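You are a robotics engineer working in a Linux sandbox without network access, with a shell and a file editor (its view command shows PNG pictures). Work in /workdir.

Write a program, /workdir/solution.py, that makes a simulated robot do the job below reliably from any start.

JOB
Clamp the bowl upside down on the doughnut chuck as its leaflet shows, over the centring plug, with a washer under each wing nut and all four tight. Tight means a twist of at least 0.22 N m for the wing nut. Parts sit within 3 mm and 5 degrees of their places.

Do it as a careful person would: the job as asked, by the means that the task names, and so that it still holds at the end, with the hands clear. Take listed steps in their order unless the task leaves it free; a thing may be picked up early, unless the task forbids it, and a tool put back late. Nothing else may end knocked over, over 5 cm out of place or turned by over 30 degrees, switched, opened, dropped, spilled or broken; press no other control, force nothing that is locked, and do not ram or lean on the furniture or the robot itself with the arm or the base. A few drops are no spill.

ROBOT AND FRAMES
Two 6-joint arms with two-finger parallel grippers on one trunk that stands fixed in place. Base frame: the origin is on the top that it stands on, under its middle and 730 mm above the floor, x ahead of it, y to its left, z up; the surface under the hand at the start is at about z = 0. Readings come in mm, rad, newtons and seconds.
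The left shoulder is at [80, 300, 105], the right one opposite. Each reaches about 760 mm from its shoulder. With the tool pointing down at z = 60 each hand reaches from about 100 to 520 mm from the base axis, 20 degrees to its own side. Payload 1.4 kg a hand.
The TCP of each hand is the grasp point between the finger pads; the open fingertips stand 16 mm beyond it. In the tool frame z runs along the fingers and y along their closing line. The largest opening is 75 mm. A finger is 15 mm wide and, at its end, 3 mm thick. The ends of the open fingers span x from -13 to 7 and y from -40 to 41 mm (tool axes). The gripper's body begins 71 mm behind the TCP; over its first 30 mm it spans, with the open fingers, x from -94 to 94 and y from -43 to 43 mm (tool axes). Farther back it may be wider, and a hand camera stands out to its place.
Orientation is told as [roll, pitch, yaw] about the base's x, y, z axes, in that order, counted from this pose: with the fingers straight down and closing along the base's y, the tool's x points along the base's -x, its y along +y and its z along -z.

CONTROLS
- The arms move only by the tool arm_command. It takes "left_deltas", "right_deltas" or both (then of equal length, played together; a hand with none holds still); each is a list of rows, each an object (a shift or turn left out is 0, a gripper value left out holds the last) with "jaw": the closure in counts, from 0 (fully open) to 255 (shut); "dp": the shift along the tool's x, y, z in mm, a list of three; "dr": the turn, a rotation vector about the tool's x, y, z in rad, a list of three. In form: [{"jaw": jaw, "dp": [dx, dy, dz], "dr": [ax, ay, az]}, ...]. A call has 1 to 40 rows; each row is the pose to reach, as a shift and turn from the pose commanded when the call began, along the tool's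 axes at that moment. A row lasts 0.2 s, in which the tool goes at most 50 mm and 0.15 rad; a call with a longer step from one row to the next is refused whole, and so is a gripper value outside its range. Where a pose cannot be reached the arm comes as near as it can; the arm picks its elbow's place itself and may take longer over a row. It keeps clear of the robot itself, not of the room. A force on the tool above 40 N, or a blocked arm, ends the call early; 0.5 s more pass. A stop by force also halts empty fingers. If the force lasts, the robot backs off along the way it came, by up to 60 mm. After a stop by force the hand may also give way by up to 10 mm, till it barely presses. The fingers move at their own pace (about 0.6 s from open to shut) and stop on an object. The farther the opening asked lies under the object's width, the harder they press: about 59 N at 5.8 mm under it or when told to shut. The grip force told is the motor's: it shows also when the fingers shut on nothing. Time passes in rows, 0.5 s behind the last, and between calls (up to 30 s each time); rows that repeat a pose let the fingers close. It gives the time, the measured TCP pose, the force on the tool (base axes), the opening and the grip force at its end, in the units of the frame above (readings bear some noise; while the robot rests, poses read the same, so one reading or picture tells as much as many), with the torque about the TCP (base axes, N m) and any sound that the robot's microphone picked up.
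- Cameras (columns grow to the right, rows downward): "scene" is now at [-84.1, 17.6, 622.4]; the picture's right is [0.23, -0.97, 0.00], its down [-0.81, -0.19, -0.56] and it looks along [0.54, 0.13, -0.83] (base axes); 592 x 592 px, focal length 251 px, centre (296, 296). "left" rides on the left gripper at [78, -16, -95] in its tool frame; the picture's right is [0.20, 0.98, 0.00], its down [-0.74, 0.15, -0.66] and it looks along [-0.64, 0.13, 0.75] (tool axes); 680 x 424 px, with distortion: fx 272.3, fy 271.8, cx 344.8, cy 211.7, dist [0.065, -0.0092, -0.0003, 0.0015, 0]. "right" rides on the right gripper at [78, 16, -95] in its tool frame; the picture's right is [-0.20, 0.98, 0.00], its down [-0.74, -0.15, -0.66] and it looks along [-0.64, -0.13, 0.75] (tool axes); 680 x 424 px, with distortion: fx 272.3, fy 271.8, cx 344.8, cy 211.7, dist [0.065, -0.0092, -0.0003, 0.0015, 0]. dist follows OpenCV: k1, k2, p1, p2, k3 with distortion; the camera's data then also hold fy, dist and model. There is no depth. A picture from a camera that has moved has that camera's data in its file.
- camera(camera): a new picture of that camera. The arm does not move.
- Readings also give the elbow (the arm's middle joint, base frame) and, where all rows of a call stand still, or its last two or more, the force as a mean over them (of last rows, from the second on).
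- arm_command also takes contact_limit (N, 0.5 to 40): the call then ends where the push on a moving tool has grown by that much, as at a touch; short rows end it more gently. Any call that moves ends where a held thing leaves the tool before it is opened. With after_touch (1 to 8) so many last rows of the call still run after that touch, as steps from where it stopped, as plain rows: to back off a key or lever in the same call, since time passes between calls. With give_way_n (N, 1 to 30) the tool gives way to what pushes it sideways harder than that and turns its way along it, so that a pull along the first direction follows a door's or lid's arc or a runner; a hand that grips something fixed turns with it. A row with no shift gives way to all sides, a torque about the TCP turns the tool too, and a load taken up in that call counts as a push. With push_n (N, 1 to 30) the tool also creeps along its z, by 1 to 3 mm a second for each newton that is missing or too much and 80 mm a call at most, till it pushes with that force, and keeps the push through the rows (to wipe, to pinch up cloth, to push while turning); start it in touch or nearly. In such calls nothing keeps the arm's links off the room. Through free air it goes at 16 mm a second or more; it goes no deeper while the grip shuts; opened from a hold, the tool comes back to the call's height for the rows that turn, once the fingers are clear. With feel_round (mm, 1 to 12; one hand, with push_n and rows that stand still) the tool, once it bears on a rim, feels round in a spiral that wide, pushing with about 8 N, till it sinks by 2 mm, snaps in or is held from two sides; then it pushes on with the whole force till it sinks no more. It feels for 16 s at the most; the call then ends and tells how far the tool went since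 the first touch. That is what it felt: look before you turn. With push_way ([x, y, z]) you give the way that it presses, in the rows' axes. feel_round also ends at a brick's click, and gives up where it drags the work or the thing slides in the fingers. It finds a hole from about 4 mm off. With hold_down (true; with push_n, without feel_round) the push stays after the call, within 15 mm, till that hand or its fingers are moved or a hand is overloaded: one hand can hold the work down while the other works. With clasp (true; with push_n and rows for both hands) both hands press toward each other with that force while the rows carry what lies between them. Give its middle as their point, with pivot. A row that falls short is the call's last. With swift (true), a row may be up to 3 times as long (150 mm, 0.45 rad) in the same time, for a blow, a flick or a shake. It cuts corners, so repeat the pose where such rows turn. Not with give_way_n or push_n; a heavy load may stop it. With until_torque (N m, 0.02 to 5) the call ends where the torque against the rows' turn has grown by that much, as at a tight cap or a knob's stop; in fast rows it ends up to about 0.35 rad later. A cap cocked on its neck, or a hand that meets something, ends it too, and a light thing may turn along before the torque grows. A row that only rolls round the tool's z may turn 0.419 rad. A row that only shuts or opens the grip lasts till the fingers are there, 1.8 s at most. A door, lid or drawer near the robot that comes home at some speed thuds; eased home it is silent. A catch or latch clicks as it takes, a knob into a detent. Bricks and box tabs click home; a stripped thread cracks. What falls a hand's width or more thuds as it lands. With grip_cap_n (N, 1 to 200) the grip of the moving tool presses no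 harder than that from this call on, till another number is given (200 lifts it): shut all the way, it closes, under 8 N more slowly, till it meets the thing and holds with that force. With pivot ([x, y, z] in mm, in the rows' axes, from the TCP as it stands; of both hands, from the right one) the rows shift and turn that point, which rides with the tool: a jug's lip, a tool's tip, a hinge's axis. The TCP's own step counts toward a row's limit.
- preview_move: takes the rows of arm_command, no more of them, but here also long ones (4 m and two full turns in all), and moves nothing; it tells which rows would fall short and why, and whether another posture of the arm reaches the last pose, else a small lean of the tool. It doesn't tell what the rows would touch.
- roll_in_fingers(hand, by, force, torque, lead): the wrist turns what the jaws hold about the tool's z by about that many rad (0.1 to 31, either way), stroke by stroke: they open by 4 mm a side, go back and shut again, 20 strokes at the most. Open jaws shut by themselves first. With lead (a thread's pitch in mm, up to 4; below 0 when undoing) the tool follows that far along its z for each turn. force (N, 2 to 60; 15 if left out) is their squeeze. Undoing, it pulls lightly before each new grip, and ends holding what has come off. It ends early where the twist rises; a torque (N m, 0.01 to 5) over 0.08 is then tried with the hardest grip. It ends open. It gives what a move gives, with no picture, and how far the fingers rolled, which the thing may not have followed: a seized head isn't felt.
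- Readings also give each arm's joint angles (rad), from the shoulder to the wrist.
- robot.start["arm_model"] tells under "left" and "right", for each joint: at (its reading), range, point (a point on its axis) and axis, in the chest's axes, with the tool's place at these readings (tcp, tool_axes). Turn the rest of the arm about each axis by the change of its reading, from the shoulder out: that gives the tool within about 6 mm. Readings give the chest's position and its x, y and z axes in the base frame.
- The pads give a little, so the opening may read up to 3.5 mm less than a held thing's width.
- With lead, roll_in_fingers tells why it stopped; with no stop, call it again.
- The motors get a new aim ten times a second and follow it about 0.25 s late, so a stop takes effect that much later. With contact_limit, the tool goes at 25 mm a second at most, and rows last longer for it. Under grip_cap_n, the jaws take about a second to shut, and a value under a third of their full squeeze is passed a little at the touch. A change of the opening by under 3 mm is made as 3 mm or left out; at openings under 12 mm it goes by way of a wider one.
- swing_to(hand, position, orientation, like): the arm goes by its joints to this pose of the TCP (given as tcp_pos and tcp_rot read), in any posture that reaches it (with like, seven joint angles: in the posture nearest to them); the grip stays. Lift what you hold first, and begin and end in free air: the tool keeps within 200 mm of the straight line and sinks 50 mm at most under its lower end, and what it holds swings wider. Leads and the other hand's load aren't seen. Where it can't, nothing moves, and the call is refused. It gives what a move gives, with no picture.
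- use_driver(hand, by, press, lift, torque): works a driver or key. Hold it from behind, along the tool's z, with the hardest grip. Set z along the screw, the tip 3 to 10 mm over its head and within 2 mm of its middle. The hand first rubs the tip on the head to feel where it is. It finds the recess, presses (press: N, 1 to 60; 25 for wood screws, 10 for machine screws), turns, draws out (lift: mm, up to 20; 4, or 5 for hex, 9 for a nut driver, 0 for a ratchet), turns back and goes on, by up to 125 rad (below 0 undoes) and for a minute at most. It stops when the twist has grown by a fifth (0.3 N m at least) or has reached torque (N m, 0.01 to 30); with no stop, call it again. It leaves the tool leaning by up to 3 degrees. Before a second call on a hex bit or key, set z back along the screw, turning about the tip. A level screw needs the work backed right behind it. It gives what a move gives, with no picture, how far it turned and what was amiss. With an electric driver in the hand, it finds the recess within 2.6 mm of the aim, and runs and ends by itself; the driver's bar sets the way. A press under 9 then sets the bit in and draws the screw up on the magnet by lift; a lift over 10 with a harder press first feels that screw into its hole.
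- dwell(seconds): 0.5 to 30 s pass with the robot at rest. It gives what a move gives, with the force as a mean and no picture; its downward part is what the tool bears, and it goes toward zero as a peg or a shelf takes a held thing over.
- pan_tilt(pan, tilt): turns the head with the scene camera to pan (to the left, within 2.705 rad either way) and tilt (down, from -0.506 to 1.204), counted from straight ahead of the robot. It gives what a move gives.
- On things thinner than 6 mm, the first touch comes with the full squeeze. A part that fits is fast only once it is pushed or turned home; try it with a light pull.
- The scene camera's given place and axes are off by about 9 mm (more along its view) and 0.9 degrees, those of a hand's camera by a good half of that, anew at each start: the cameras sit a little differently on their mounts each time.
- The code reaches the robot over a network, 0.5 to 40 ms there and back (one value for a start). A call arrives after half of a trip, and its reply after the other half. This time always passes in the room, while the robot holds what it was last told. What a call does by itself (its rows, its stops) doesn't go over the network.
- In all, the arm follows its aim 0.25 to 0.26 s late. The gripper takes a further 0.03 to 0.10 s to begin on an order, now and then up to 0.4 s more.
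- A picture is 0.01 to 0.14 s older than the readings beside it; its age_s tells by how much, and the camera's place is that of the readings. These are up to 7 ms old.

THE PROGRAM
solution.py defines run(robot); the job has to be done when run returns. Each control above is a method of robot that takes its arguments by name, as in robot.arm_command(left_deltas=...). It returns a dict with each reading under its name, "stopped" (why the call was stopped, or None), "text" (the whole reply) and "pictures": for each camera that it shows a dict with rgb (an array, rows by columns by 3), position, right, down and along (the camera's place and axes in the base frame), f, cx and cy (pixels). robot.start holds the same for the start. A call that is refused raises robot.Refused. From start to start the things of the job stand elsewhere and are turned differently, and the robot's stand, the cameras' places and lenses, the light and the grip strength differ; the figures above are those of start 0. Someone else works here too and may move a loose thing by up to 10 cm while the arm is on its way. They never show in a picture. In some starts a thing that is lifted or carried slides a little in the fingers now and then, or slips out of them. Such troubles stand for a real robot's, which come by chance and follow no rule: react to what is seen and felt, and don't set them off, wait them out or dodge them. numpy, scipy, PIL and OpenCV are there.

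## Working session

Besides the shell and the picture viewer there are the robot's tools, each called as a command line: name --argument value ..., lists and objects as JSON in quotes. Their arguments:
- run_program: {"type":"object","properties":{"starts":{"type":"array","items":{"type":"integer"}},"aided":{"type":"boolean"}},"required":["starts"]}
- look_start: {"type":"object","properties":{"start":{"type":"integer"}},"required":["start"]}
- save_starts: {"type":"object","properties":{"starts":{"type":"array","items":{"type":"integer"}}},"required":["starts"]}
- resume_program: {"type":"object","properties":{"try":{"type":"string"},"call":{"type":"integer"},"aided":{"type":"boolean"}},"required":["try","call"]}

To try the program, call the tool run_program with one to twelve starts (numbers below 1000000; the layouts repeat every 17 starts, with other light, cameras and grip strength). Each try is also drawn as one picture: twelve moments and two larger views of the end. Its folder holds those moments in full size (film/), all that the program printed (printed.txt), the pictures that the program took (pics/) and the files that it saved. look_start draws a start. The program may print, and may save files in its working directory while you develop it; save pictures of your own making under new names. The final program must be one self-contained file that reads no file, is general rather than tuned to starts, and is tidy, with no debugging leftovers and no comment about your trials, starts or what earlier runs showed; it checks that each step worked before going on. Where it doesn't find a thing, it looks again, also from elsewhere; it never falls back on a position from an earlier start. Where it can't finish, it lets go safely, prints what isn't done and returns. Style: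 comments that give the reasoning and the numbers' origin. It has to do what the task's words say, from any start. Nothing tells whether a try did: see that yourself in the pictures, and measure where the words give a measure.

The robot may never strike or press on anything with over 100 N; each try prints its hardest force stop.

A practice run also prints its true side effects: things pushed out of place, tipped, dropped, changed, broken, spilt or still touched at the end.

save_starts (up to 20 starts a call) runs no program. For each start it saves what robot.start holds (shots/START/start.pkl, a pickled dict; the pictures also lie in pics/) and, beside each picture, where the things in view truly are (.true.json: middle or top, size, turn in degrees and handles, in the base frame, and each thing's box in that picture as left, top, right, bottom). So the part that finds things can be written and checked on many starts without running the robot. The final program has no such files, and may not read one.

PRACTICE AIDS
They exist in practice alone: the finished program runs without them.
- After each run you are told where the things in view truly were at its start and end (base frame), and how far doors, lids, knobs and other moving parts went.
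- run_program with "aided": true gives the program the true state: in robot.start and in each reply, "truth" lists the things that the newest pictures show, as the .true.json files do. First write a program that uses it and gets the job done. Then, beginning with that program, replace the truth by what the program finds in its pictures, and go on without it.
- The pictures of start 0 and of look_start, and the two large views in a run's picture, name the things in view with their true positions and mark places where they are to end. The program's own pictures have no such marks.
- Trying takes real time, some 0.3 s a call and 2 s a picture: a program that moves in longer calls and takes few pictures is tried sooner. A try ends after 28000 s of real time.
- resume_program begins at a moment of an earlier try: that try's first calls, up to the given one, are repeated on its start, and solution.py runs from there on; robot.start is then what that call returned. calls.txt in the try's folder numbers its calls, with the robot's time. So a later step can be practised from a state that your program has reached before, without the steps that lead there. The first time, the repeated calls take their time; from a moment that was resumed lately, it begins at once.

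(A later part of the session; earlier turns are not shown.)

```bash
cd /workdir; cat src/a_base.py src/b_shapes.py src/c_space.py
```

```text
"""Clamp a bowl on a doughnut chuck: plug, bowl, ring, four washers, four wing nuts.

Lengths are in mm, angles in rad, forces in N; a pose is a 4x4 matrix in the robot's base frame.
"""
import collections
import functools
import itertools

import cv2
import numpy as np
from scipy.linalg import block_diag
from scipy.ndimage import median_filter, uniform_filter
from scipy.spatial import ConvexHull
from scipy.spatial.transform import Rotation

DEG = np.pi / 180
X, Y, Z = 0, 1, 2
UP = np.array([0.0, 0.0, 1.0])


class Setback(Exception):
    """A step did not work out; it can be tried again after a fresh look."""


# ---------------------------------------------------------------- poses

def unit(v):
    return v / np.maximum(np.linalg.norm(v, axis=-1, keepdims=True), 1e-12)


def wrap(angle, period=2 * np.pi):
    return (angle + period / 2) % period - period / 2


def rot(axis, angle):
    """Turn about a coordinate axis; an array of angles gives an array of poses."""
    i, j = (axis + 1) % 3, (axis + 2) % 3
    T = np.zeros(np.shape(angle) + (4, 4))
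    T[..., axis, axis] = T[..., 3, 3] = 1
    T[..., i, i] = T[..., j, j] = np.cos(angle)
    T[..., j, i] = np.sin(angle)
    T[..., i, j] = -T[..., j, i]
    return T


def shift(x=0.0, y=0.0, z=0.0):
    T = np.zeros(np.broadcast(x, y, z).shape + (4, 4)) + np.eye(4)
    T[..., 0, 3], T[..., 1, 3], T[..., 2, 3] = x, y, z
    return T


def nudge(step):
    """Pose of a step [shift, rotation vector]."""
    step = np.asarray(step, float)
    T = shift(step[..., 0], step[..., 1], step[..., 2])
    T[..., :3, :3] = Rotation.from_rotvec(step[..., 3:].reshape(-1, 3)).as_matrix().reshape(T[..., :3, :3].shape)
    return T


def step_of(T):
    """Inverse of nudge."""
    turn = Rotation.from_matrix(T[..., :3, :3].reshape(-1, 3, 3)).as_rotvec()
    return np.concatenate([T[..., :3, 3], turn.reshape(T[..., :3, 3].shape)], axis=-1)


def gap(A, B):
    """Shift and turn that take A to B, along the base's axes."""
    return np.r_[B[:3, 3] - A[:3, 3], Rotation.from_matrix(B[:3, :3] @ A[:3, :3].T).as_rotvec()]


def moved(T, step):
    """T after such a shift and turn."""
    out = nudge(step) @ T
    out[:3, 3] = T[:3, 3] + step[:3]
    return out


def inv(T):
    return np.linalg.inv(T)


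def place(T):
    return T[..., :3, 3]


def apply(T, points):
    return np.asarray(points, float) @ np.swapaxes(T[..., :3, :3], -1, -2) + T[..., None, :3, 3]


def heading(v):
    return np.arctan2(v[..., 1], v[..., 0])


def tilt_of(T):
    return np.arccos(np.clip(T[..., 2, 2], -1, 1))


def level(T):
    """The upright pose with the same place and heading."""
    return shift(*place(T)) @ rot(Z, heading(T[:3, X]))


def between(A, B, count):
    """Poses on the straight way from A (left out) to B."""
    step = step_of(inv(A) @ B)
    return A @ nudge(np.linspace(0, 1, count + 1)[1:, None] * step)


def pointing(yaw, lean=0.0, side=0.0):
    """Tool axes: fingers down, then leaning outward along the yaw, and sideways."""
    return rot(Z, yaw) @ rot(Y, -np.asarray(lean)) @ rot(X, side) @ rot(Y, np.pi)


# ---------------------------------------------------------------- kinematics

# Link offsets, joint axes and ranges as robot.start["arm_model"] gives them, with all six
# angles counted the same way on both arms.
LINKS = [((0, 0, 0), Z), ((20, 0, 0), Y), ((0, 0, 264), Y), ((-60, 0, 245), Y), ((0, 0, 74), X), ((0, 0, 0), Z)]
FLANGE_TO_TCP = shift(44, 0, 166.3)
SHOULDER = {"left": shift(60, 300, 105), "right": shift(60, -300, 105)}
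UPPER_ARM, FOREARM, ELBOW_BEND = 264.0, np.hypot(60, 245), np.arctan2(60, 245)
# The first joint is kept to the half in front; the elbow is kept off the stretched arm.
LOWEST = np.array([-2.5, -1.536, ELBOW_BEND + 0.12, -1.536, -1.536, -2.059])
HIGHEST = np.array([2.5, 2.059, 3.054, 1.536, 1.536, 2.059])


def frames(side, q):
    """Poses of the six links and, last, of the TCP; q may be an array of postures."""
    T, out = SHOULDER[side], []
    for j, (offset, axis) in enumerate(LINKS):
        T = T @ shift(*offset) @ rot(axis, q[..., j])
        out.append(T)
    return np.stack(out + [T @ FLANGE_TO_TCP], axis=-3)


def forward(side, q):
    return frames(side, q)[..., 6, :, :]


def inverse(side, T):
    """Joint angles for tool poses, elbow up; NaN beyond reach."""
    W = inv(SHOULDER[side]) @ T @ inv(FLANGE_TO_TCP)
    q0 = heading(place(W))
    W = rot(Z, -q0) @ W
    pitch = np.arctan2(W[..., 0, 2], W[..., 2, 2]) % (2 * np.pi)
    q4 = -np.arcsin(np.clip(W[..., 1, 2], -1, 1))
    q5 = np.arctan2(W[..., 1, 0], W[..., 1, 1])
    r = W[..., 0, 3] - 20 - 74 * np.sin(pitch)
    z = W[..., 2, 3] - 74 * np.cos(pitch)
    cosine = (r * r + z * z - UPPER_ARM ** 2 - FOREARM ** 2) / (2 * UPPER_ARM * FOREARM)
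    bend = np.arccos(np.where(np.abs(cosine) <= 1, cosine, np.nan))
    q1 = np.arctan2(r, z) - np.arctan2(FOREARM * np.sin(bend), UPPER_ARM + FOREARM * np.cos(bend))
    q2 = bend + ELBOW_BEND
    return np.stack([q0, q1, q2, pitch - q1 - q2, q4, q5], axis=-1)


def joint_axes(F):
    return np.stack([F[..., j, :3, axis] for j, (_, axis) in enumerate(LINKS)], axis=-2)


def jacobian(side, q, point=(0, 0, 0)):
    """Motion [shift, turn] of a point that rides with the tool, per joint."""
    F = frames(side, q)
    axes = joint_axes(F)
    return np.vstack([np.cross(axes, apply(F[6], [point]) - place(F[:6])).T, axes.T])


def room_left(q):
    """How far the nearest joint is from its end; negative beyond reach."""
    return np.nan_to_num(np.minimum(q - LOWEST, HIGHEST - q).min(axis=-1), nan=-1.0)


# Rough link masses (kg) with their link and centre. They only shape the sag; its size is fitted.
MASSES = [(1.2, 1, (0, 0, 132)), (1.0, 2, (-30, 0, 122)), (0.4, 3, (0, 0, 37)), (0.35, 4, (0, 0, 15)),
          (0.7, 5, (4, 0, 76))]


def weight_torque(side, q):
    """What the arm's own weight asks of each joint, in N m."""
    F = frames(side, q)
    axes, torque = joint_axes(F), np.zeros(np.shape(q))
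    for mass, link, centre in MASSES:
        lever = apply(F[..., link, :, :], [centre]) - place(F[..., :link + 1, :, :])
        torque[..., :link + 1] += (axes[..., :link + 1, :] * np.cross(lever, -9.81e-3 * mass * UP)).sum(-1)
    return torque


# ---------------------------------------------------------------- shapes

def loft(sections):
    """Corners and triangles of a skin over polygons that run anticlockwise; the last joins the first."""
    count, sides = np.shape(sections)[:2]
    here, onward = np.arange(sides), (np.arange(sides) + 1) % sides
    faces = []
    for k in range(count):
        low, high = k * sides, (k + 1) % count * sides
        faces += [np.c_[low + here, low + onward, high + onward], np.c_[low + here, high + onward, high + here]]
    return np.reshape(sections, (-1, 3)), np.vstack(faces)


def capped(sections):
    sections = np.array(sections, float)
    bottom, top = [0.999 * end.mean(0) + 0.001 * end for end in sections[[0, -1]]]
    return loft([bottom, *sections, top])


def lathe(profile, sides, at=(0, 0, 0)):
    """A body of revolution; profile is a closed loop of (radius, height)."""
    angle = np.arange(sides) * 2 * np.pi / sides
    grow = 1 + (np.pi / sides) ** 2 / 3  # makes the polygon as wide as the circle on average
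    circle = grow * np.c_[np.cos(angle), np.sin(angle), 0 * angle]
    return loft([max(r, 0.01) * circle + z * UP + at for r, z in profile])


def rod(radius, bottom, top, sides, at=(0, 0, 0)):
    return lathe([(0, bottom), (radius, bottom), (radius, top), (0, top)], sides, at)


def hull(points):
    points = np.array(points, float)
    wrapped = ConvexHull(points)
    faces = wrapped.simplices.copy()
    a, b, c = points[faces].swapaxes(0, 1)
    inward = (np.cross(b - a, c - a) * wrapped.equations[:, :3]).sum(1) < 0
    faces[inward] = faces[inward, ::-1]
    return points, faces


def brick(low, high):
    return hull(list(itertools.product(*zip(low, high))))


class Shape:
    """A triangle mesh that tells which edges a camera sees of it, and what it hides."""

    def __init__(self, *parts, crease=0.7):
        starts = np.cumsum([0] + [len(corners) for corners, _ in parts])
        self.corners = np.vstack([corners for corners, _ in parts])
        faces = np.vstack([faces + start for (_, faces), start in zip(parts, starts)])
        self.triangles = self.corners[faces]
        a, b, c = self.triangles.swapaxes(0, 1)
        self.normals = unit(np.cross(b - a, c - a))
        # Each edge occurs twice, once in each of its two triangles.
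        edges = np.sort(faces[:, [0, 1, 1, 2, 2, 0]].reshape(-1, 2), axis=1)
        order = np.lexsort(edges.T)
        self.edges, self.sides = edges[order[::2]], (order // 3).reshape(-1, 2)
        self.sharp = self.normals[self.sides].prod(axis=1).sum(axis=1) < crease
        self.middle = (self.corners.min(0) + self.corners.max(0)) / 2
        self.radius = np.linalg.norm(self.corners - self.middle, axis=1).max()

    def facing(self, eye):
        return ((eye - self.triangles[:, 0]) * self.normals).sum(1) > 0

    def visible_edges(self, eye):
        """The ends of the silhouette's edges and of the creases in front, their apparent length, their weight."""
        facing = self.facing(eye)
        front = facing[self.sides]
        rim = front[:, 0] != front[:, 1]
        shown = rim | (self.sharp & front[:, 0])
        a, b = unit(self.corners[self.edges[shown]] - eye).swapaxes(0, 1)
        length = np.linalg.norm(a - b, axis=1)
        # A crease often does not show. Nor does the far edge of a strip only a few pixels wide.
        rays = unit(self.triangles[self.sides[shown]] - eye)
        breadth = (np.abs(np.linalg.det(rays)) * front[shown]).max(1) / (length + 1e-9)
        weight = np.where(rim[shown], 1.0, 0.6) * np.where(self.sharp[shown], np.clip(breadth / 0.018, 0.3, 1) ** 2, 1)
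        return self.edges[shown], length, weight

    def outline(self, eye, count):
        """About count points on the visible edges: place, direction and weight."""
        edges, length, weight = self.visible_edges(eye)
        a, b = self.corners[edges].swapaxes(0, 1)
        ends = np.cumsum(length)
        spots = (np.arange(count) + 0.5) * ends[-1] / count
        k = np.searchsorted(ends, spots)
        points = b[k] + (a[k] - b[k]) * ((ends[k] - spots) / length[k])[:, None]
        seen = ~self.hides(eye, points)
        return points[seen], unit(b - a)[k[seen]], weight[k[seen]]

    def hides(self, eye, points):
        """Which points lie more than 1.5 mm behind this shape, seen from eye."""
        rays = points - eye
        hidden = np.zeros(len(points), bool)
        near = np.flatnonzero(np.linalg.norm(np.cross(unit(rays), self.middle - eye), axis=1) < self.radius)
        if near.size:
            front = self.facing(eye)
            a, b, c = (self.triangles[front] - eye).swapaxes(0, 1)
            inside = np.logical_and.reduce([rays[near] @ np.cross(u, v).T < 0 for u, v in ((a, b), (b, c), (c, a))])
            i, j = np.nonzero(inside)
            i, normals = near[i], self.normals[front][j]
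            share = (normals * a[j]).sum(1) / (normals * rays[i]).sum(1)
            hidden[i[(1 - share) * np.linalg.norm(rays[i], axis=1) > 1.5]] = True
        return hidden


# ---------------------------------------------------------------- room to move

def crate(low, high, T=np.eye(4), bore=None):
    """An obstacle: the box between two corners in the frame T or, given a bore, the upright tube in that box."""
    low, high = np.array(low, float), np.array(high, float)
    return inv(T @ shift(*(low + high) / 2)), (high - low) / 2, bore


def drum(radius, bottom, top, T=np.eye(4), bore=0.0):
    return crate((-radius, -radius, bottom), (radius, radius, top), T, bore)


def distance_to(obstacles, points):
    """Distance from each point to the nearest obstacle, negative inside."""
    nearest = np.full(points.shape[:-1], 1e3, np.float32)
    points = np.moveaxis(points, -1, 0).astype(np.float32)
    for to_local, half, bore in obstacles:
        x, y, z = np.tensordot(to_local[:3, :3].astype(np.float32), points, 1)
        x, y, z = x + float(to_local[0, 3]), y + float(to_local[1, 3]), z + float(to_local[2, 3])
        if bore is None:
            out = [np.abs(x) - float(half[0]), np.abs(y) - float(half[1])]
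        else:
            radius = np.sqrt(x * x + y * y)
            out = [np.maximum(radius - float(half[0]), (bore or -1e3) - radius)]
        out.append(np.abs(z) - float(half[2]))
        inside = np.minimum(np.maximum.reduce(out), 0)
        np.minimum(nearest, np.sqrt(sum(np.maximum(o, 0) ** 2 for o in out)) + inside, out=nearest)
    return nearest


def beads(start, end, radius):
    """Overlapping balls [x, y, z, radius] along a line."""
    count = int(np.linalg.norm(np.subtract(end, start)) / max(1.2 * radius, 3.5)) + 2
    return np.c_[np.linspace(start, end, count), np.full(count, radius)]


# The hand as the cameras show it, in the tool's frame. A finger is a wedge: its straight edge
# faces the camera, its sloping edge runs back to the gripper's body, and it thickens on the way.
TIP = 16.3
FINGER_EDGE = 5.0
FINGER_SLOPE = [(-62, -94), (-46, -88), (-41, -66), (-31, -51), (-13, -33), (TIP, -5)]
FINGER_THICKNESS = [(-55, 26), (-51, 21), (0, 6), (TIP, 3)]
CAMERA_PLACE = {"left": (78, -16, -95), "right": (78, 16, -95)}


def finger_balls():
    rows = []
    for z in (TIP - 1.6, 11, 6, 0, -8, -18, -30, -43, -56):
        r = np.interp(z, *np.transpose(FINGER_THICKNESS)) / 2
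        rows.append(beads((FINGER_EDGE - r, r, z), (np.interp(z, *np.transpose(FINGER_SLOPE)) + r, r, z), r))
    return np.vstack(rows)


FINGER_BALLS = finger_balls()
LINK_BALLS = {1: beads((0, 0, 140), (0, 0, 264), 48), 2: beads((-60, 0, 20), (-60, 0, 245), 42),
              3: beads((0, 0, 37), (0, 0, 74), 42)}


def hand_balls(side, opening):
    finger = FINGER_BALLS + [0, opening / 2, 0, 0]
    camera = np.add(CAMERA_PLACE[side], (6, 0, -7))
    body = [beads((x, -46, -74), (x, 46, -74), 15) for x in (-80, -56, -32, -8)]
    return np.vstack([finger, finger * [1, -1, 1, 1], *body, beads((-44, 0, -105), (-44, 0, -140), 33),
                      beads((0, 0, -110), camera, 13), [[*camera, 20]]])


def arm_balls(side, F, opening, load=None):
    """Centres and radii of the balls that fill an arm, its hand and what it holds."""
    tool = hand_balls(side, opening)
    groups = {**LINK_BALLS, 6: tool if load is None else np.vstack([tool, load])}
    return (np.concatenate([apply(F[..., link, :, :], balls[:, :3]) for link, balls in groups.items()], axis=-2),
            np.concatenate([balls[:, 3] for balls in groups.values()]))


def own_clearance(F, centres, radii):
    """Between the hand and the same arm's foot and upper arm, which are about 80 mm thick."""
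    hand = slice(sum(map(len, LINK_BALLS.values())), None, 3)
    nearest = []
    for link, low, high in ((0, -105, 0), (1, 0, UPPER_ARM)):
        local = apply(inv(F[..., link, :, :]), centres[..., hand, :])
        local[..., Z] -= np.clip(local[..., Z], low, high)
        nearest.append((np.linalg.norm(local, axis=-1) - radii[hand]).min(axis=-1) - 40)
    return np.minimum(*nearest)


def connect(start, goal, free, rng):
    """Corners of a way through joint space: direct if it is free, else by two random trees."""
    def reach(a, b):
        way = np.linspace(a, b, int(np.abs(b - a).max() / 0.04) + 2)
        ok = free(way)
        return way[-1] if ok.all() else way[max(np.argmin(ok) - 2, 0)]

    def linked(a, b):
        return np.allclose(reach(a, b), b)

    if linked(start, goal):
        return [start, goal]
    trees = [[[start]], [[goal]]]
    for attempt in range(400):
        # Drawing the upper arm back lifts the hand, so the samples lean that way.
        target = start + rng.random() * (goal - start) + rng.normal(0, 0.15 + attempt / 300, 6) - [0, 0.25, 0.1, 0, 0, 0]
        target = np.clip(target, LOWEST + 0.1, HIGHEST - 0.1)
        ends = []
        for tree in (trees if attempt % 2 else trees[::-1]):
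            branch = min(tree, key=lambda b: np.linalg.norm(b[-1] - target))
            ends.append(reach(branch[-1], target))
            tree.append(branch + [ends[-1]])
            target = ends[-1]
        if np.allclose(*ends):
            corners, way = trees[0][-1] + trees[1][-1][-2::-1], [start]
            at = 0
            while at < len(corners) - 1:
                at = next((k for k in range(len(corners) - 1, at + 1, -1) if linked(corners[at], corners[k])), at + 1)
                way.append(corners[at])
            return way
    raise Setback("no free way for the arm")
```

```bash
cd /workdir; cat src/d_arm.py src/e_parts.py
```

```text
# ---------------------------------------------------------------- the arms

# The servos act like springs (N m per rad: torque read over distance from the command), and a
# joint comes to rest about DRAG short of its command.
STIFFNESS = np.array([80.0, 80, 80, 10, 10, 10])
DRAG = np.array([3, 6, 7, 4.5, 4.5, 4.5]) * 1e-3
OPEN = 75.0

# What is fitted anew for each arm: joint offsets, sag per N m of weight, the first joint's backlash,
# the seat of the arm and that of its camera. Guesses and spreads are those of calibrations by camera.
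OFFSETS, SAG, SLACK, SEAT, MOUNT = slice(0, 6), slice(6, 10), 10, slice(11, 17), slice(17, 23)
ARM_GUESS = np.r_[0, 0.007, 0, 0, 0, 0, 5e-4, 6e-4, 0.009, 0.016, -0.002, 0, 0, 0, 0, -0.0145, 0, np.zeros(6)]
ARM_SPREAD = np.r_[0.008, 0.008, 0.01, 0.04, 0.03, 0.045, 4e-4, 4e-4, 0.004, 0.004, 0.001,
                   3, 3, 3, 0.005, 0.006, 1e-5, 4, 3.5, 6, 0.007, 0.007, 0.007]
# The hand is read within millimetres even where the wrist is degrees off, so the seat makes up for
# what the wrist's offsets do to the TCP in a common posture.
WRIST_LEVERS = jacobian("left", np.array([0, 0.44, 1.33, 1.37, 0, 0]))[:3] * [0, 0, 0, 1, 1, 1]


def joint_errors(side, errors, q, slack):
    """True joint angles less the read ones."""
    out = errors[..., OFFSETS] + np.zeros(np.shape(q))
    out[..., 1:5] += errors[..., SAG] * weight_torque(side, q)[..., 1:5]
    out[..., 0] += errors[..., SLACK] * slack
    return out


def seat(side, errors):
    step = errors[..., SEAT].copy()
    step[..., :3] -= errors[..., OFFSETS] @ WRIST_LEVERS.T
    return SHOULDER[side] @ nudge(step) @ inv(SHOULDER[side])


def true_tool(side, errors, q, slack):
    return seat(side, errors) @ forward(side, q + joint_errors(side, errors, q, slack))


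class Arm:
    """One arm: its readings, its fitted errors, and moves in true coordinates."""

    def __init__(self, robot, side):
        self.robot, self.side = robot, side
        self.errors = ARM_GUESS.copy()
        self.slack = 0.0          # which side of its backlash the first joint lies on, -1 to 1
        self.opening = OPEN       # as last asked for
        self.held = None          # the kind of thing in the fingers ...
        self.hold = None          # ... its pose in the tool's frame ...
        self.held_width = 0.0     # ... and what the fingers read on it
        self.read(robot.start)
        self.aim = self.q.copy()  # the posture last commanded
        self.mount = inv(forward(side, self.q)) @ camera_pose(robot.start["pictures"][side])

    def read(self, reply):
        """Take in a reply. Angles read in steps of 0.1 degree, the TCP finer, so they are merged."""
        side = self.side
        a = np.array(reply[side + "_joint angles"], float)
        mirror = -1 if side == "left" else 1
        q = np.array([mirror * a[0], a[1], a[3], a[4], mirror * (a[5] - np.pi / 2), mirror * a[6]])
        told = shift(*reply[side + "_tcp_pos"])
        told[:3, :3] = Rotation.from_euler("xyz", reply[side + "_tcp_rot"]).as_matrix() @ np.diag([-1.0, 1, -1])
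        weight = 1 / np.repeat([0.1, 6e-4], 3)
        J = jacobian(side, q) * weight[:, None]
        self.q = q + np.linalg.solve(J.T @ J + np.eye(6) / 8e-4 ** 2, J.T @ (gap(forward(side, q), told) * weight))
        self.width = reply[side + "_gripper_width"]
        self.squeeze = reply[side + "_finger_force"]

    @property
    def pose(self):
        return true_tool(self.side, self.errors, self.q, self.slack)

    def posture(self, T):
        """The readings at which the tool is truly at T."""
        q = inverse(self.side, inv(seat(self.side, self.errors)) @ T)
        return q - joint_errors(self.side, self.errors, q, 0)

    def links(self, q):
        return seat(self.side, self.errors) @ frames(self.side, q + joint_errors(self.side, self.errors, q, 0))

    def strain(self, q, force=(0, 0, 0), point=(0, 0, 0), torque=(0, 0, 0)):
        """How far the command must lead to carry the load and to exert a force and torque."""
        need = jacobian(self.side, q, point).T @ np.r_[np.multiply(force, 1e-3), torque]
        if self.held is not None:
            need += jacobian(self.side, q, place(self.hold))[Z] * 9.81e-3 * GRIPS[self.held].mass
        return need / STIFFNESS

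    def exerted(self, point=(0, 0, 0)):
        """Force at a point of the tool, and torque about the upright, that explain the joints' lag."""
        lag = self.aim - self.q - self.strain(self.q)
        J = jacobian(self.side, self.q, point)[[0, 1, 2, 5]].T * [1e-3, 1e-3, 1e-3, 1]
        return np.linalg.lstsq(J / (STIFFNESS * DRAG)[:, None], lag / DRAG, rcond=None)[0]

    def play(self, postures, opening=None, pace=1.0, **options):
        """Command postures one after the other, in as many rows and calls as the limits ask for."""
        rows, at = [], self.aim
        for q in np.clip(postures, LOWEST + 0.005, HIGHEST - 0.005):
            for count in itertools.count(1):
                way = np.linspace(at, q, count + 1)
                T = forward(self.side, way)
                steps = np.linalg.norm(step_of(inv(T[:-1]) @ T[1:]).reshape(-1, 2, 3), axis=2)
                if (steps < np.multiply(pace, (46, 0.14))).all():
                    break
            rows.extend(way[1:])
            at = q
        for first in range(0, len(rows), 40):
            part = np.array(rows[first:first + 40])
            steps = step_of(inv(forward(self.side, self.aim)) @ forward(self.side, part))
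            deltas = [{"dp": s[:3].tolist(), "dr": s[3:].tolist()} for s in steps]
            if opening is not None:
                deltas[0]["jaw"] = int(round(255 * (1 - opening / OPEN)))
                self.opening = opening
            before = self.q
            reply = self.robot.arm_command(**{self.side + "_deltas": deltas}, **options)
            self.read(reply)
            self.aim = part[-1]
            trail = self.q[0] - np.r_[before[0], part[:, 0]]
            far = trail[np.abs(trail) > 0.015]
            self.slack = np.sign(far[-1]) if far.size else np.clip(self.slack + trail[0] / 0.002, -1, 1)
            if reply["stopped"] or "out of reach" in reply["text"]:
                self.aim = self.q.copy()
                raise Setback(f"the {self.side} arm stopped short ({reply['stopped'] or 'out of reach'})")

    def follow(self, postures, force=(0, 0, 0), point=(0, 0, 0), **options):
        """Go through postures, leading each joint by its drag and its load."""
        postures = np.atleast_2d(postures)
        if np.isnan(postures).any():
            raise Setback(f"out of the {self.side} arm's reach")
        aims, at = [], self.q
        for q in postures:
            aims.append(q + DRAG * np.clip((q - at) / 0.004, -1, 1) + self.strain(q, force, point))
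            at = q
        self.play(aims, **options)

    def glide(self, T, stride=10.0, **options):
        """Go straight to T, so many mm a row."""
        step = step_of(inv(self.pose) @ T)
        count = int(max(np.linalg.norm(step[:3]) / stride, np.linalg.norm(step[3:]) / 0.12)) + 1
        self.follow(self.posture(between(self.pose, T, count)), **options)

    def settle(self, T, point=(0, 0, 0), within=0.6, height=1.2, angle=0.015, tries=12):
        """Bring a point of the tool to its place in T, in free air. Returns the miss in mm.

        The joints stick and then slip by about 5 mrad, so small corrections cannot be shared out
        among all six. Each try moves only the set of joints that promises the smallest miss.
        """
        weight = 1 / np.array([within, within, height, angle, angle, angle])
        extra = np.zeros(6)
        for attempt in range(tries + 1):
            q = self.q
            miss = gap(self.pose @ shift(*point), T @ shift(*point)) * weight
            if attempt == tries or (np.linalg.norm(miss[:3]) < 1 and np.linalg.norm(miss[3:]) < 1.5):
                return np.linalg.norm(miss[:2]) * within
            J, options = jacobian(self.side, q, point) * weight[:, None], []
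            for chosen in list(itertools.product((False, True), repeat=6))[1:]:
                move = np.linalg.lstsq(J * chosen, miss, rcond=None)[0]
                move = np.sign(move) * np.maximum(np.abs(move), 0.0035) * chosen
                options.append((np.sum((miss - J @ move) ** 2) + np.sum((0.0015 * J * chosen) ** 2), move))
            move = min(options, key=lambda o: o[0])[1]
            extra = np.where(move * extra > 0, extra, 0)
            self.play([q + move + 0.8 * DRAG * np.sign(move) + extra + self.strain(q)])
            extra = np.where(np.abs(self.q - q) > 0.002, 0, extra + 0.002 * np.sign(move))

    def shut(self, force):
        """Close on what is between the fingers; a capped grip takes about a second."""
        self.play([self.aim] * 6, opening=0, grip_cap_n=force)
        return self.width

    def open(self, opening):
        self.held = None
        self.play([self.aim] * 2, opening=opening)


# ---------------------------------------------------------------- the things of the job

FLAT = (0.3, 0.004)  # spread of height and tilt for what lies flat on the top


class Kind:
    """What a thing looks like and how much room it takes, in its own frame (z up from its foot)."""

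    def __init__(self, name, shape, solids=(), turns=0, rests=(np.eye(4),), give=FLAT, tint=None):
        self.name, self.shape, self.solids = name, shape, solids
        self.turns = turns  # how often it looks the same in a full turn; 0 for a round thing
        self.rests = rests  # the poses in which it is found ...
        self.give = give    # ... and their spread in height and tilt
        self.tint = tint    # its least difference from the bench in L, a and b is 1 / tint
        self.small = shape.radius < 30

    def spread(self, across, turn):
        """Of a pose at rest whose place and heading are known that well."""
        return np.array([across, across, self.give[0], self.give[1], self.give[1], turn if self.turns else 1e-3])

    def headings(self, step):
        """Turns about the upright that give each look once, so many rad apart."""
        return rot(Z, np.arange(0, 2 * np.pi / self.turns - 1e-6, step) if self.turns else np.zeros(1))


WOOD = (0, 0, 1 / 12)
# All measures were taken from pictures of the hand cameras.
CHUCK_TOP, STUD_TOP, RING_SEAT, RING_THICKNESS, WASHER_THICKNESS = 48.0, 104.5, 80.0, 12.0, 2.0
STUDS = [(80 * np.cos(a), 80 * np.sin(a), 0) for a in np.arange(45, 360, 90) * DEG]  # in order round the chuck
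PEGS = [(x, -24, 0) for x in (-84, -28, 28, 84)]
PEG_SHOULDER = 18.0
WING = [(7.6, 1.5), (12, 3.1), (16.8, 8.1), (18.4, 11.5), (19.4, 15.1), (17.9, 18.6), (14.1, 19.6), (10, 16.6), (6.4, 10)]
WING_TIP = 15.0  # height of the nut's widest place
PITCH = 1.25     # M8


CHUCK = Kind("chuck",
             Shape(rod(94.8, 30.3, CHUCK_TOP, 48), rod(4.6, CHUCK_TOP, 58.3, 12),
                   *[lathe([(0, CHUCK_TOP), (3.8, CHUCK_TOP), (3.8, STUD_TOP - 0.7), (3.1, STUD_TOP), (0, STUD_TOP)], 12, at)
                     for at in STUDS]),
             [drum(95, 0, CHUCK_TOP)] + [drum(4, 0, STUD_TOP, T=shift(*at)) for at in STUDS], turns=4, tint=WOOD)
PLUG = Kind("plug", Shape(lathe([(0, 0), (54.3, 0), (54.3, 3.5), (51.4, 8.5), (15.8, 6.5), (15.8, 23), (0, 23)], 36), crease=0.9),
            [drum(53.5, 0, 8), drum(15.5, 0, 25)], tint=(1 / 15, 0, 1 / 15))
BOWL = Kind("bowl", Shape(lathe([(0, 0), (61.5, 0), (60.5, 10), (57.5, 20), (52.2, 29), (44.5, 37), (32.5, 43), (22.6, 44),
                                 (24.5, 56), (0, 56)], 36)),
            [drum(61.5, 0, 18), drum(56, 0, 29), drum(48, 0, 37), drum(38, 0, 43), drum(24.5, 0, 56)],
            tint=(0, 1 / 12, 0))
# The ring's holes and its cork lining count only as lines on its top.
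RING = Kind("ring", Shape(lathe([(47, 0), (95, 0), (95, 12), (47, 12)], 48), lathe([(44.4, 4), (47, 4), (47, 12), (44, 12)], 32),
                          *[rod(4.5, 11, 12.02, 12, at) for at in STUDS]),
            [drum(95, 0, RING_THICKNESS, bore=44.5)], turns=4, rests=[shift(z=8)], give=(7, 0.09), tint=WOOD)
WASHER = Kind("washer", Shape(lathe([(4.5, 0), (12, 0), (12, 2), (4.5, 2)], 24)), [drum(12, 0, 2)])
NUT = Kind("wing nut", Shape(lathe([(4.5, 0), (8, 0), (6.4, 10.2), (4.5, 10.2)], 16),
                             *[capped([[(way * x, way * y, z) for x, z in WING] for y in (1.3, -1.3)]) for way in (1, -1)]),
           [drum(8, 0, 10), crate((-19.3, -1.3, 4), (19.3, 1.3, 19.5))], turns=2,
           rests=[shift(z=z) @ rot(X, tilt * DEG) @ shift(z=-10)  # lying, leaning on an edge, standing
                  for z, tilt in ((6.3, 96), (6.3, -96), (13, 122), (13, -122), (10, 0))],
           give=(3, 0.2))
BOARD = Kind("peg board", Shape(brick((-110, -46, 0), (110, 46, 7)),
                                *[lathe([(0, 7), (5.3, 7), (5.3, 18), (3, 18), (3, 22), (0, 22)], 12, at) for at in PEGS]),
             [crate((-110, -46, 0), (110, 46, 7))] + [drum(5.3, 0, 22, T=shift(*at)) for at in PEGS], turns=1, tint=WOOD)
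REST = Kind("ring rest", Shape(brick((-85, -41, 0), (85, -29, 15)), brick((-85, 29, 0), (85, 41, 15)), brick((-6, -29, 0), (6, 29, 4))),
            [crate((-85, -41, 0), (85, 41, 16))], turns=2, tint=(-1 / 3, 0, 0))
# The leaflet leans back from its lower edge, its print toward -y; every other panel gives the lines between them.
SHEET = shift(0, -96, 0) @ rot(X, 61 * DEG)
PRINT = [brick((-210, 0, -1), (210, 303, 0))] + [brick((x, y, 0), (x + 100, y + 132, 0.1))
                                                 for x, y in ((-200, 10), (-100, 142), (0, 10), (100, 142))]
LEAFLET = Kind("leaflet", Shape(*[(apply(SHEET, corners), faces) for corners, faces in PRINT]),
               [crate((-210, 0, -110), (210, 303, 0), SHEET)], turns=1)
# Sections of a finger: z, near and far edge along x, and the thickness at each.
FINGER = [(-62, 5.3, -65, 27, 8), (-51, 5.3, -54.3, 24.4, 7), (-10.8, 5.3, -28.6, 7.4, 4), (16.8, 5.3, -7.4, 2.4, 2.4)]


def finger_pair(width, grow=0.0, sections=FINGER):
    inner = width / 2 + 0.7 - grow
    one = np.array([[(far - grow, inner, z + grow), (near + grow, inner, z + grow), (near + grow, inner + a + 2 * grow, z + grow),
                     (far - grow, inner + b + 2 * grow, z + grow)] for z, near, far, a, b in sections])
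    return capped(one), capped(one[:, ::-1] * [1, -1, 1])


def fingers(width):
    return Kind("fingers", Shape(*finger_pair(width), crease=-1), turns=1)


PALM = brick((-94, -66, -100), (6, 66, -48))


def hand_shape(width):
    """All of the hand that stands in its camera's way, with half a millimetre for blur."""
    return Shape(*finger_pair(width, 0.5), PALM)


def pinch(leans, depth):
    """Tool poses that close along y on the origin, with the fingers' lowest corner so deep below it."""
    leans = np.asarray(leans) * DEG
    along = np.clip(leans / 0.5, -1, 1) * FINGER_EDGE  # the point of the fingers' end that lies under the origin
    lowest = (FINGER_EDGE - np.abs(along)) * np.abs(np.sin(leans))
    return shift(z=lowest - depth) @ pointing(0, leans) @ shift(-along, 0, -TIP)


class Grip:
    """How a kind is held. Each family of grasps is (tool poses in the thing's frame, the width that the fingers read)."""

    def __init__(self, families, opening, squeeze, mass):
        self.grasps = np.vstack([poses for poses, _ in families])
        self.widths = np.concatenate([np.full(len(poses), width) for poses, width in families])
        self.opening, self.squeeze, self.mass = opening, squeeze, mass


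LEANS = np.arange(-27.5, 71, 7.5)
QUARTER = rot(Z, np.pi / 2)
SPAN, BOSS = 37.8, 13.0  # what the fingers read across a nut's wings and across its boss
FROM_ABOVE = shift(z=WING_TIP) @ QUARTER @ pinch(LEANS, 11)
GRIPS = {
    PLUG: Grip([(shift(z=18) @ pinch(LEANS, 7.5), 31)], opening=52, squeeze=40, mass=0.06),   # by its knob
    BOWL: Grip([(shift(z=52) @ pinch(LEANS, 6.5), 47.5)], opening=68, squeeze=45, mass=0.1),  # by its foot
    # By its wall, between two holes and either way round. Fingers that reached deeper would meet the bowl.
    RING: Grip([(rot(Z, a * DEG) @ shift(0, 69.7, 9) @ rot(Z, way) @ pinch(LEANS, 4.5), 49.8)
                for a in (-22, -11, 0, 11, 22) for way in (0, np.pi)], opening=68, squeeze=55, mass=0.17),
    WASHER: Grip([(shift(z=1) @ pinch(LEANS, 3), 22.9)], opening=36, squeeze=20, mass=0.006),
    # Standing or lying by the tips of its wings; lying also along its boss, to get it out of a corner.
    NUT: Grip([(FROM_ABOVE, SPAN)]
              + [(shift(z=WING_TIP) @ rot(X, tilt * DEG) @ QUARTER @ pinch(np.arange(-35, 46, 8), 5.5), SPAN) for tilt in (96, -96)]
              + [(shift(z=6) @ rot(X, tilt * DEG) @ pinch((-15, 0, 15, 30), 5), BOSS) for tilt in (90, -90)],
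              opening=52, squeeze=25, mass=0.012)}
```

```bash
cd /workdir; cat src/f_bench.py src/g_sight.py
```

```text
# ---------------------------------------------------------------- the bench and the ways over it

PARKED = np.array([0, -0.6, 1.3, 1.3, 0, 0])  # upright over its own foot: it hides least and blocks nothing
TOP = crate((-2000, -2000, -100), (2000, 2000, 0))
HEAD_POST = [drum(55, 0, 75), crate((-160, -45, 0), (32, 45, 720))]
# An arm as boxes on its links: foot, upper arm, forearm, then motor, body, fingers and camera of the hand.
ARM_BOXES = [(0, (-45, -45, -105), (55, 45, 35)), (1, (-45, -45, 0), (45, 45, 310)), (2, (-100, -40, -40), (0, 40, 290)), (6, (-78, -36, -260), (-10, 36, -86)),
             (6, (-96, -62, -86), (8, 62, -48)), (6, (-60, -48, -48), (6, 48, 17)), (6, (0, -32, -122), (102, 32, -78))]


class Thing:
    """A thing for as long as nothing moves it: its pose as fitted, and what was expected of that."""

    def __init__(self, kind, pose, spread):
        self.kind, self.pose, self.guess, self.spread = kind, pose, pose, np.array(spread, float)
        self.sights = []   # the directions from which a hand's camera has seen it
        self.misses = 0    # pictures in a row that should have shown it and did not
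        self.done = False  # it is where the job wants it

    @property
    def middle(self):
        return apply(self.pose, [self.kind.shape.middle])[0]

    def obstacles(self):
        return [(to_local @ inv(self.pose), half, bore) for to_local, half, bore in self.kind.solids]


def balls_of(kind, hold):
    """Balls in the tool's frame that fill a held thing."""
    radius = 3.0 if kind.small else 6.0
    cells = np.unique(np.round(kind.shape.corners / radius / 1.5), axis=0, return_index=True)[1]
    corners = kind.shape.corners[cells]
    inward = np.clip(kind.shape.middle - corners, -radius, radius)
    return np.c_[apply(hold, corners + inward * [0.5, 0.5, 1]), np.full(len(corners), radius)]


class Bench:
    """Where things are thought to be, and moves that keep clear of them."""

    def __init__(self, robot):
        self.arms = {side: Arm(robot, side) for side in SHOULDER}
        self.things = []
        self.rng = np.random.default_rng(0)

    def all_of(self, kind):
        return [thing for thing in self.things if thing.kind is kind]

    def other(self, arm):
        return self.arms["right" if arm.side == "left" else "left"]

    def walls(self):
        """The leaflet leans on the wall with one corner, and the chuck is fixed square to that wall."""
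        if not (self.all_of(LEAFLET) and self.all_of(CHUCK)):
            return []
        leaflet, chuck = (level(self.all_of(kind)[0].pose) for kind in (LEAFLET, CHUCK))
        askew = np.clip(wrap(heading(chuck[:3, X]) - heading(leaflet[:3, X]), np.pi / 2), -0.25, 0.25)
        return [crate((-2000, 96 + 210 * abs(np.sin(askew)), 0), (2000, 1000, 2000), leaflet @ rot(Z, askew))]

    def obstacles(self, arm=None, but=None, top=True):
        """All that is in the way; for an arm, also the other one, which is parked while it works."""
        found = [TOP] * top + HEAD_POST + self.walls()
        if arm:
            found += [crate(low, high, self.other(arm).links(PARKED)[link]) for link, low, high in ARM_BOXES]
        return found + [o for thing in self.things if thing is not but for o in thing.obstacles()]

    def clearance(self, arm, q, opening, obstacles, load=None):
        F = arm.links(q)
        centres, radii = arm_balls(arm.side, F, opening, load)
        # The arm knows where its own foot is, so a quarter of the margin will do there.
        return np.minimum((distance_to(obstacles, centres) - radii).min(axis=-1), 4 * own_clearance(F, centres, radii))

    def travel(self, arm, goal, opening=None, margin=22.0):
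        """Go to a posture by a free way. The other arm is parked first."""
        if goal is not PARKED:
            self.park(self.other(arm))
        obstacles = self.obstacles(arm)
        load = None if arm.held is None else balls_of(arm.held, arm.hold)
        width = max(arm.width, opening or 0)
        ends = np.array([arm.q, goal])
        room = self.clearance(arm, ends, width, obstacles, load)

        def free(way):
            # An end may lie closer to something than the margin; the way then has to gain room from it.
            from_ends = np.linalg.norm(way[:, None] - ends, axis=2)
            needed = np.minimum(margin, (room - 1 + 40 * from_ends).min(axis=1))
            return self.clearance(arm, way, width, obstacles, load) > needed

        # Loose things may have been moved, so a long way leads over them: with the upper arm drawn back.
        corners = [arm.q, goal]
        tips = place(forward(arm.side, ends))
        if np.linalg.norm(tips[0] - tips[1]) > 90:
            high = np.clip(ends + np.outer(np.clip(170 - tips[:, Z], 0, 130) / 400, [0, -1, 0, 1, 0, 0]),
                           LOWEST + 0.02, HIGHEST - 0.02)
            corners[1:1] = high[free(high)]
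        way = [arm.q] + [q for a, b in zip(corners, corners[1:]) for q in connect(a, b, free, self.rng)[1:]]
        arm.follow(way[1:], opening=opening, pace=1.0 if arm.held is None else 0.6)

    def park(self, arm):
        if np.abs(arm.q - PARKED).max() > 0.1:
            self.travel(arm, PARKED, margin=30)

    def viewpoints(self, arm, target, distance, margin):
        """Postures from which the hand's camera has a free view of a point, with their lines of sight."""
        n, rng = 3000, self.rng
        # The fingers fill the picture's lower half, so the point has to show in the upper one.
        u, v = rng.uniform(-0.65, 0.65, n), rng.uniform(0.25, 0.5, n)
        ray = rot(Z, rng.uniform(-np.pi, np.pi, n)) @ rot(X, np.pi - rng.uniform(0, 60, n) * DEG)
        camera = (shift(*target) @ ray @ shift(z=-rng.uniform(*distance, n)) @ rot(Z, rng.uniform(-np.pi, np.pi, n))
                  @ rot(X, -v) @ rot(Y, -u))
        q = arm.posture(camera @ inv(arm.mount))
        good = np.flatnonzero((room_left(q) > 0.08) & (q[:, 2] < 2.8))[:300]
        q, eye, sight, obstacles = q[good], place(camera[good]), ray[good, :3, Z], self.obstacles(arm)
        line = np.linspace(eye, target - 65 * sight, 15)
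        good = (self.clearance(arm, q, OPEN, obstacles) > margin) & (distance_to(obstacles, line).min(axis=0) > 0)
        return q[good], sight[good]


# ---------------------------------------------------------------- fitting shapes to a picture

class Fit(collections.namedtuple("Fit", "pose support shown slope miss")):
    """support: the share of the outline in sight that lies on edges; shown: the share in sight;
    slope and miss: the least-squares equations that the edges give for a step from this pose."""

    @property
    def merit(self):
        return self.support * min(1, 0.45 + self.shown)


class View:
    """One picture. All poses here are in its camera's frame."""

    def __init__(self, lab, focal, centre, distortion=(0, 0, 0, 0, 0)):
        self.lab, self.focal, self.centre, self.distortion = lab, np.array(focal), np.array(centre), distortion
        self.size = np.array(lab.shape[1::-1])
        slopes = [cv2.Sobel(lab, -1, 1 - k, k, scale=1 / 8) for k in (0, 1)]
        xx, xy, yy = [(slopes[i] * slopes[j]).sum(2) for i, j in ((0, 0), (0, 1), (1, 1))]
        self.tensor = np.dstack([xx + yy + 1e-6, xx - yy, 2 * xy])
        # Most of a picture is plain, so the median slope is its grain; an edge has to stand out from that.
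        self.grain = max(1.0, 2.5 * float(np.sqrt(np.median(xx + yy))))

    @classmethod
    def of(cls, picture):
        lab = cv2.cvtColor(picture["rgb"].astype(np.float32) / 255, cv2.COLOR_RGB2Lab)
        return cls(cv2.GaussianBlur(lab, (0, 0), 0.6) * np.float32([1, 1.5, 1.5]),
                   (picture["f"], picture.get("fy", picture["f"])), (picture["cx"], picture["cy"]),
                   picture.get("dist", (0, 0, 0, 0, 0)))

    def project(self, points):
        x, y = np.moveaxis(points[..., :2] / np.maximum(points[..., 2:], 1), -1, 0)
        k1, k2, p1, p2, k3 = self.distortion
        r = np.minimum(x * x + y * y, 3.5)  # beyond the picture's corners the polynomial folds back
        gain = 1 + r * (k1 + r * (k2 + r * k3))
        return self.centre + self.focal * np.stack([x * gain + 2 * p1 * x * y + p2 * (r + 2 * x * x),
                                                    y * gain + 2 * p2 * x * y + p1 * (r + 2 * y * y)], axis=-1)

    def shows(self, points, border=3):
        pixels = self.project(points)
        return (points[..., Z] > 20) & (pixels > border).all(-1) & (pixels < self.size - 1 - border).all(-1)

    def in_sight(self, points, blockers, border=3):
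        """Which points show and are not hidden by one of the blockers, each a shape and its pose."""
        seen = self.shows(points, border)
        for shape, pose in blockers:
            back = inv(pose)
            seen[seen] = ~shape.hides(place(back), apply(back, points[seen]))
        return seen

    def motion(self, points, origin):
        """Pixels that points move per step [shift, turn about origin] of their body."""
        moves = np.concatenate([np.broadcast_to(np.eye(3), (len(points), 3, 3)),
                                np.cross(np.eye(3), (points - origin)[:, None])], axis=1)
        return (self.project(points[:, None] + 1e-3 * moves) - self.project(points)[:, None]).swapaxes(1, 2) * 1e3

    def trace(self, shape, pose, blockers, count):
        """The edges in sight: points, pixels, normals in the picture, weights, and the share in sight."""
        points, along, weights = shape.outline(place(inv(pose)), count)
        points, along = apply(pose, points), along @ pose[:3, :3].T
        seen = self.in_sight(points, blockers)
        points, pixels = points[seen], self.project(points[seen])
        normals = unit(self.project(points + 0.1 * along[seen]) - pixels)[:, ::-1] * [1, -1]
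        return points, pixels, normals, weights[seen], seen.sum() / max(len(seen), 1)

    def agreement(self, tensor, cos, sin):
        """0 to 1: is there an edge whose normal's doubled angle has this cosine and sine?"""
        total = tensor[..., 0]
        aligned = np.maximum((tensor[..., 1] * cos + tensor[..., 2] * sin) / total, 0)
        return total / (total + self.grain ** 2) * aligned ** 2

    def responses(self):
        """For eight directions: is such an edge within a pixel or two? Busy places count less."""
        maps = [cv2.blur(cv2.dilate(self.agreement(self.tensor, float(np.cos(a)), float(np.sin(a))), None), (3, 3))
                for a in np.arange(8) * np.pi / 4]
        return np.array(maps) - cv2.blur(np.mean(maps, axis=0), (15, 15))

    def match(self, pixels, normals, weights, reach):
        """How well an outline agrees with the picture at each shift of up to reach = (columns, rows)."""
        total, span = np.zeros(2 * reach[::-1] + 1, np.float32), 2 * reach + 1
        directions = np.round(heading(normals) * 8 / np.pi).astype(int) % 8
        corners = np.round(pixels).astype(int) - reach
        lows, highs = np.maximum(corners, 0), np.minimum(corners + span, self.size)
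        for k, weight, (x, y), (x0, y0), (x1, y1) in zip(directions, weights.tolist(), corners, lows, highs):
            total[y0 - y:y1 - y, x0 - x:x1 - x] += weight * self.responses[k, y0:y1, x0:x1]
        return total / weights.sum()

    def edges(self, pixels, normals, reach):
        """Along each normal: the distance to the likeliest edge within reach, and how clear it is."""
        steps = np.arange(-reach - 1, reach + 1.01, 0.5)
        lines = pixels[:, None] + steps[:, None] * normals[:, None]
        profile = sum(cv2.remap(self.lab, (lines + t * normals[:, None, ::-1] * [1, -1]).astype(np.float32), None,
                                cv2.INTER_CUBIC, borderMode=cv2.BORDER_REPLICATE) for t in (-1.2, 0, 1.2))
        slope = np.linalg.norm(profile[:, 2:] - profile[:, :-2], axis=2)
        before, here, after, steps = slope[:, :-2], slope[:, 1:-1], slope[:, 2:], steps[2:-2]
        merit = ((here > before) & (here >= after)) * np.sqrt(here) * np.exp(-(steps / reach) ** 2)
        best = np.arange(len(pixels)), merit.argmax(1)
        offsets = steps[best[1]] + np.clip(0.25 * (after - before)[best] / np.maximum((2 * here - before - after)[best], 1e-6), -0.5, 0.5)
        tensor = cv2.remap(self.tensor, (pixels + offsets[:, None] * normals)[:, None].astype(np.float32), None,
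                           cv2.INTER_LINEAR, borderMode=cv2.BORDER_REPLICATE)[:, 0]
        doubled = 2 * heading(normals)
        return offsets, (merit[best] > 0) * self.agreement(tensor, np.cos(doubled), np.sin(doubled))

    def refine(self, kind, pose, guess, spread, blockers):
        """Draw a pose on to the edges near it. The guess, with its covariance, holds what they leave open."""
        prior = np.linalg.inv(spread)
        for reach in (5, 4, 3, 3, 2, 2, 2):
            points, pixels, normals, weights, shown = self.trace(kind.shape, pose, blockers, 200)
            if len(points) < 12:
                return None
            offsets, clear = self.edges(pixels, normals, reach)
            J = (normals[:, None] @ self.motion(points, place(pose)))[:, 0]
            if not kind.turns:
                J[:, 3:] -= np.outer(J[:, 3:] @ pose[:3, Z], pose[:3, Z])
            # Edges are good to about half a pixel, but points closer than 3 pixels repeat each other.
            density = min(1.0, np.median(np.linalg.norm(pixels[:, None] - pixels, axis=2)) / 90)
            step = np.zeros(6)
            for _ in range(4):
                w = density * weights * clear / 0.5 ** 2 / (1 + ((offsets - J @ step) / (0.3 * reach)) ** 2)
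                step = np.linalg.solve(J.T * w @ J + prior, J.T * w @ offsets + prior @ gap(pose, guess))
            pose, offsets = moved(pose, step), offsets - J @ step
        support = np.average(clear * np.exp(-0.5 * offsets ** 2), weights=weights)
        slope, miss = np.split(np.linalg.qr(np.c_[J, offsets] * np.sqrt(w)[:, None], mode="r")[:6], [6], axis=1)
        return Fit(pose, support, shown, slope, miss[:, 0])

    def locate(self, kind, guesses, spread, blockers, rng, tries=4):
        """The best fit near one of the guesses, or None if too little of the thing can be in sight."""
        root, options = np.linalg.cholesky(spread), []
        for guess in guesses:
            corners = apply(guess, kind.shape.corners[::len(kind.shape.corners) // 30 + 1])
            corners = corners[self.shows(corners, border=-40)]
            if not len(corners):
                continue
            # Sliding the outline covers 16 pixels either way. What else is open takes random poses.
            moves = self.motion(corners, place(guess))
            slide = moves.mean(0)
            sizes = np.linalg.svd((moves @ root).reshape(-1, 6), compute_uv=False) / np.sqrt(len(corners))
            count = int(min(300, np.maximum(sizes / [5, 5, 0.8, 0.8, 0.8, 0.8][:len(sizes)], 1).prod()))
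            across = slide @ spread @ slide.T + np.eye(2)
            reach = np.minimum(3.5 * np.sqrt(np.diag(across)), 16).astype(int)
            for step in np.vstack([np.zeros(6), rng.normal(0, 1.2, (count - 1, 6)) @ root.T]):
                _, pixels, normals, weights, shown = self.trace(kind.shape, moved(guess, step), blockers, 90)
                if shown > 0.25 and len(pixels) > 10:
                    _, score, _, at = cv2.minMaxLoc(self.match(pixels, normals, weights, reach))
                    step = step + spread @ slide.T @ np.linalg.solve(across, at - reach)
                    options.append((score * min(1, 0.5 + shown), moved(guess, step), guess))
        fits = []
        for _, pose, guess in sorted(options, key=lambda o: -o[0])[:tries]:
            fit = self.refine(kind, pose, guess, spread, blockers)
            if fit is not None:
                doubt = np.sum(np.linalg.solve(root, gap(guess, fit.pose)) ** 2)
                fits.append((fit.merit - 0.003 * doubt, fit, guess))
        if not fits:
            return None
        _, fit, guess = max(fits, key=lambda f: f[0])
        axis = fit.pose[:3, Z]
        if kind is RING and axis @ spread[3:, 3:] @ axis > 0.04 ** 2:
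            turn = self.turn_of_holes(fit.pose, blockers)
            if turn is None:
                return fit._replace(slope=fit.slope @ block_diag(np.eye(3), np.eye(3) - np.outer(axis, axis)))
            pose = fit.pose @ rot(Z, turn)
            return self.refine(kind, pose, guess @ rot(Z, heading((inv(guess) @ pose)[:3, X])), spread, blockers)
        return fit

    def turn_of_holes(self, pose, blockers):
        """The holes are too little of the ring's outline to lead a fit, but they are dark: how far off are they?"""
        points = apply(pose @ rot(Z, np.arange(360) * DEG), [STUDS[0] + RING_THICKNESS * UP])[:, 0]
        light = cv2.remap(self.lab[..., 0], self.project(points)[None].astype(np.float32), None, cv2.INTER_LINEAR)[0]
        dark = (1 - light / (median_filter(light, 21, mode="wrap") + 1)) * self.in_sight(points, blockers)
        dark = np.sort(uniform_filter(dark, 5, mode="wrap").reshape(4, 90), axis=0)[-2:].mean(axis=0)
        return wrap(np.argmax(dark) * DEG, np.pi / 2) if dark.max() > 0.17 else None
```

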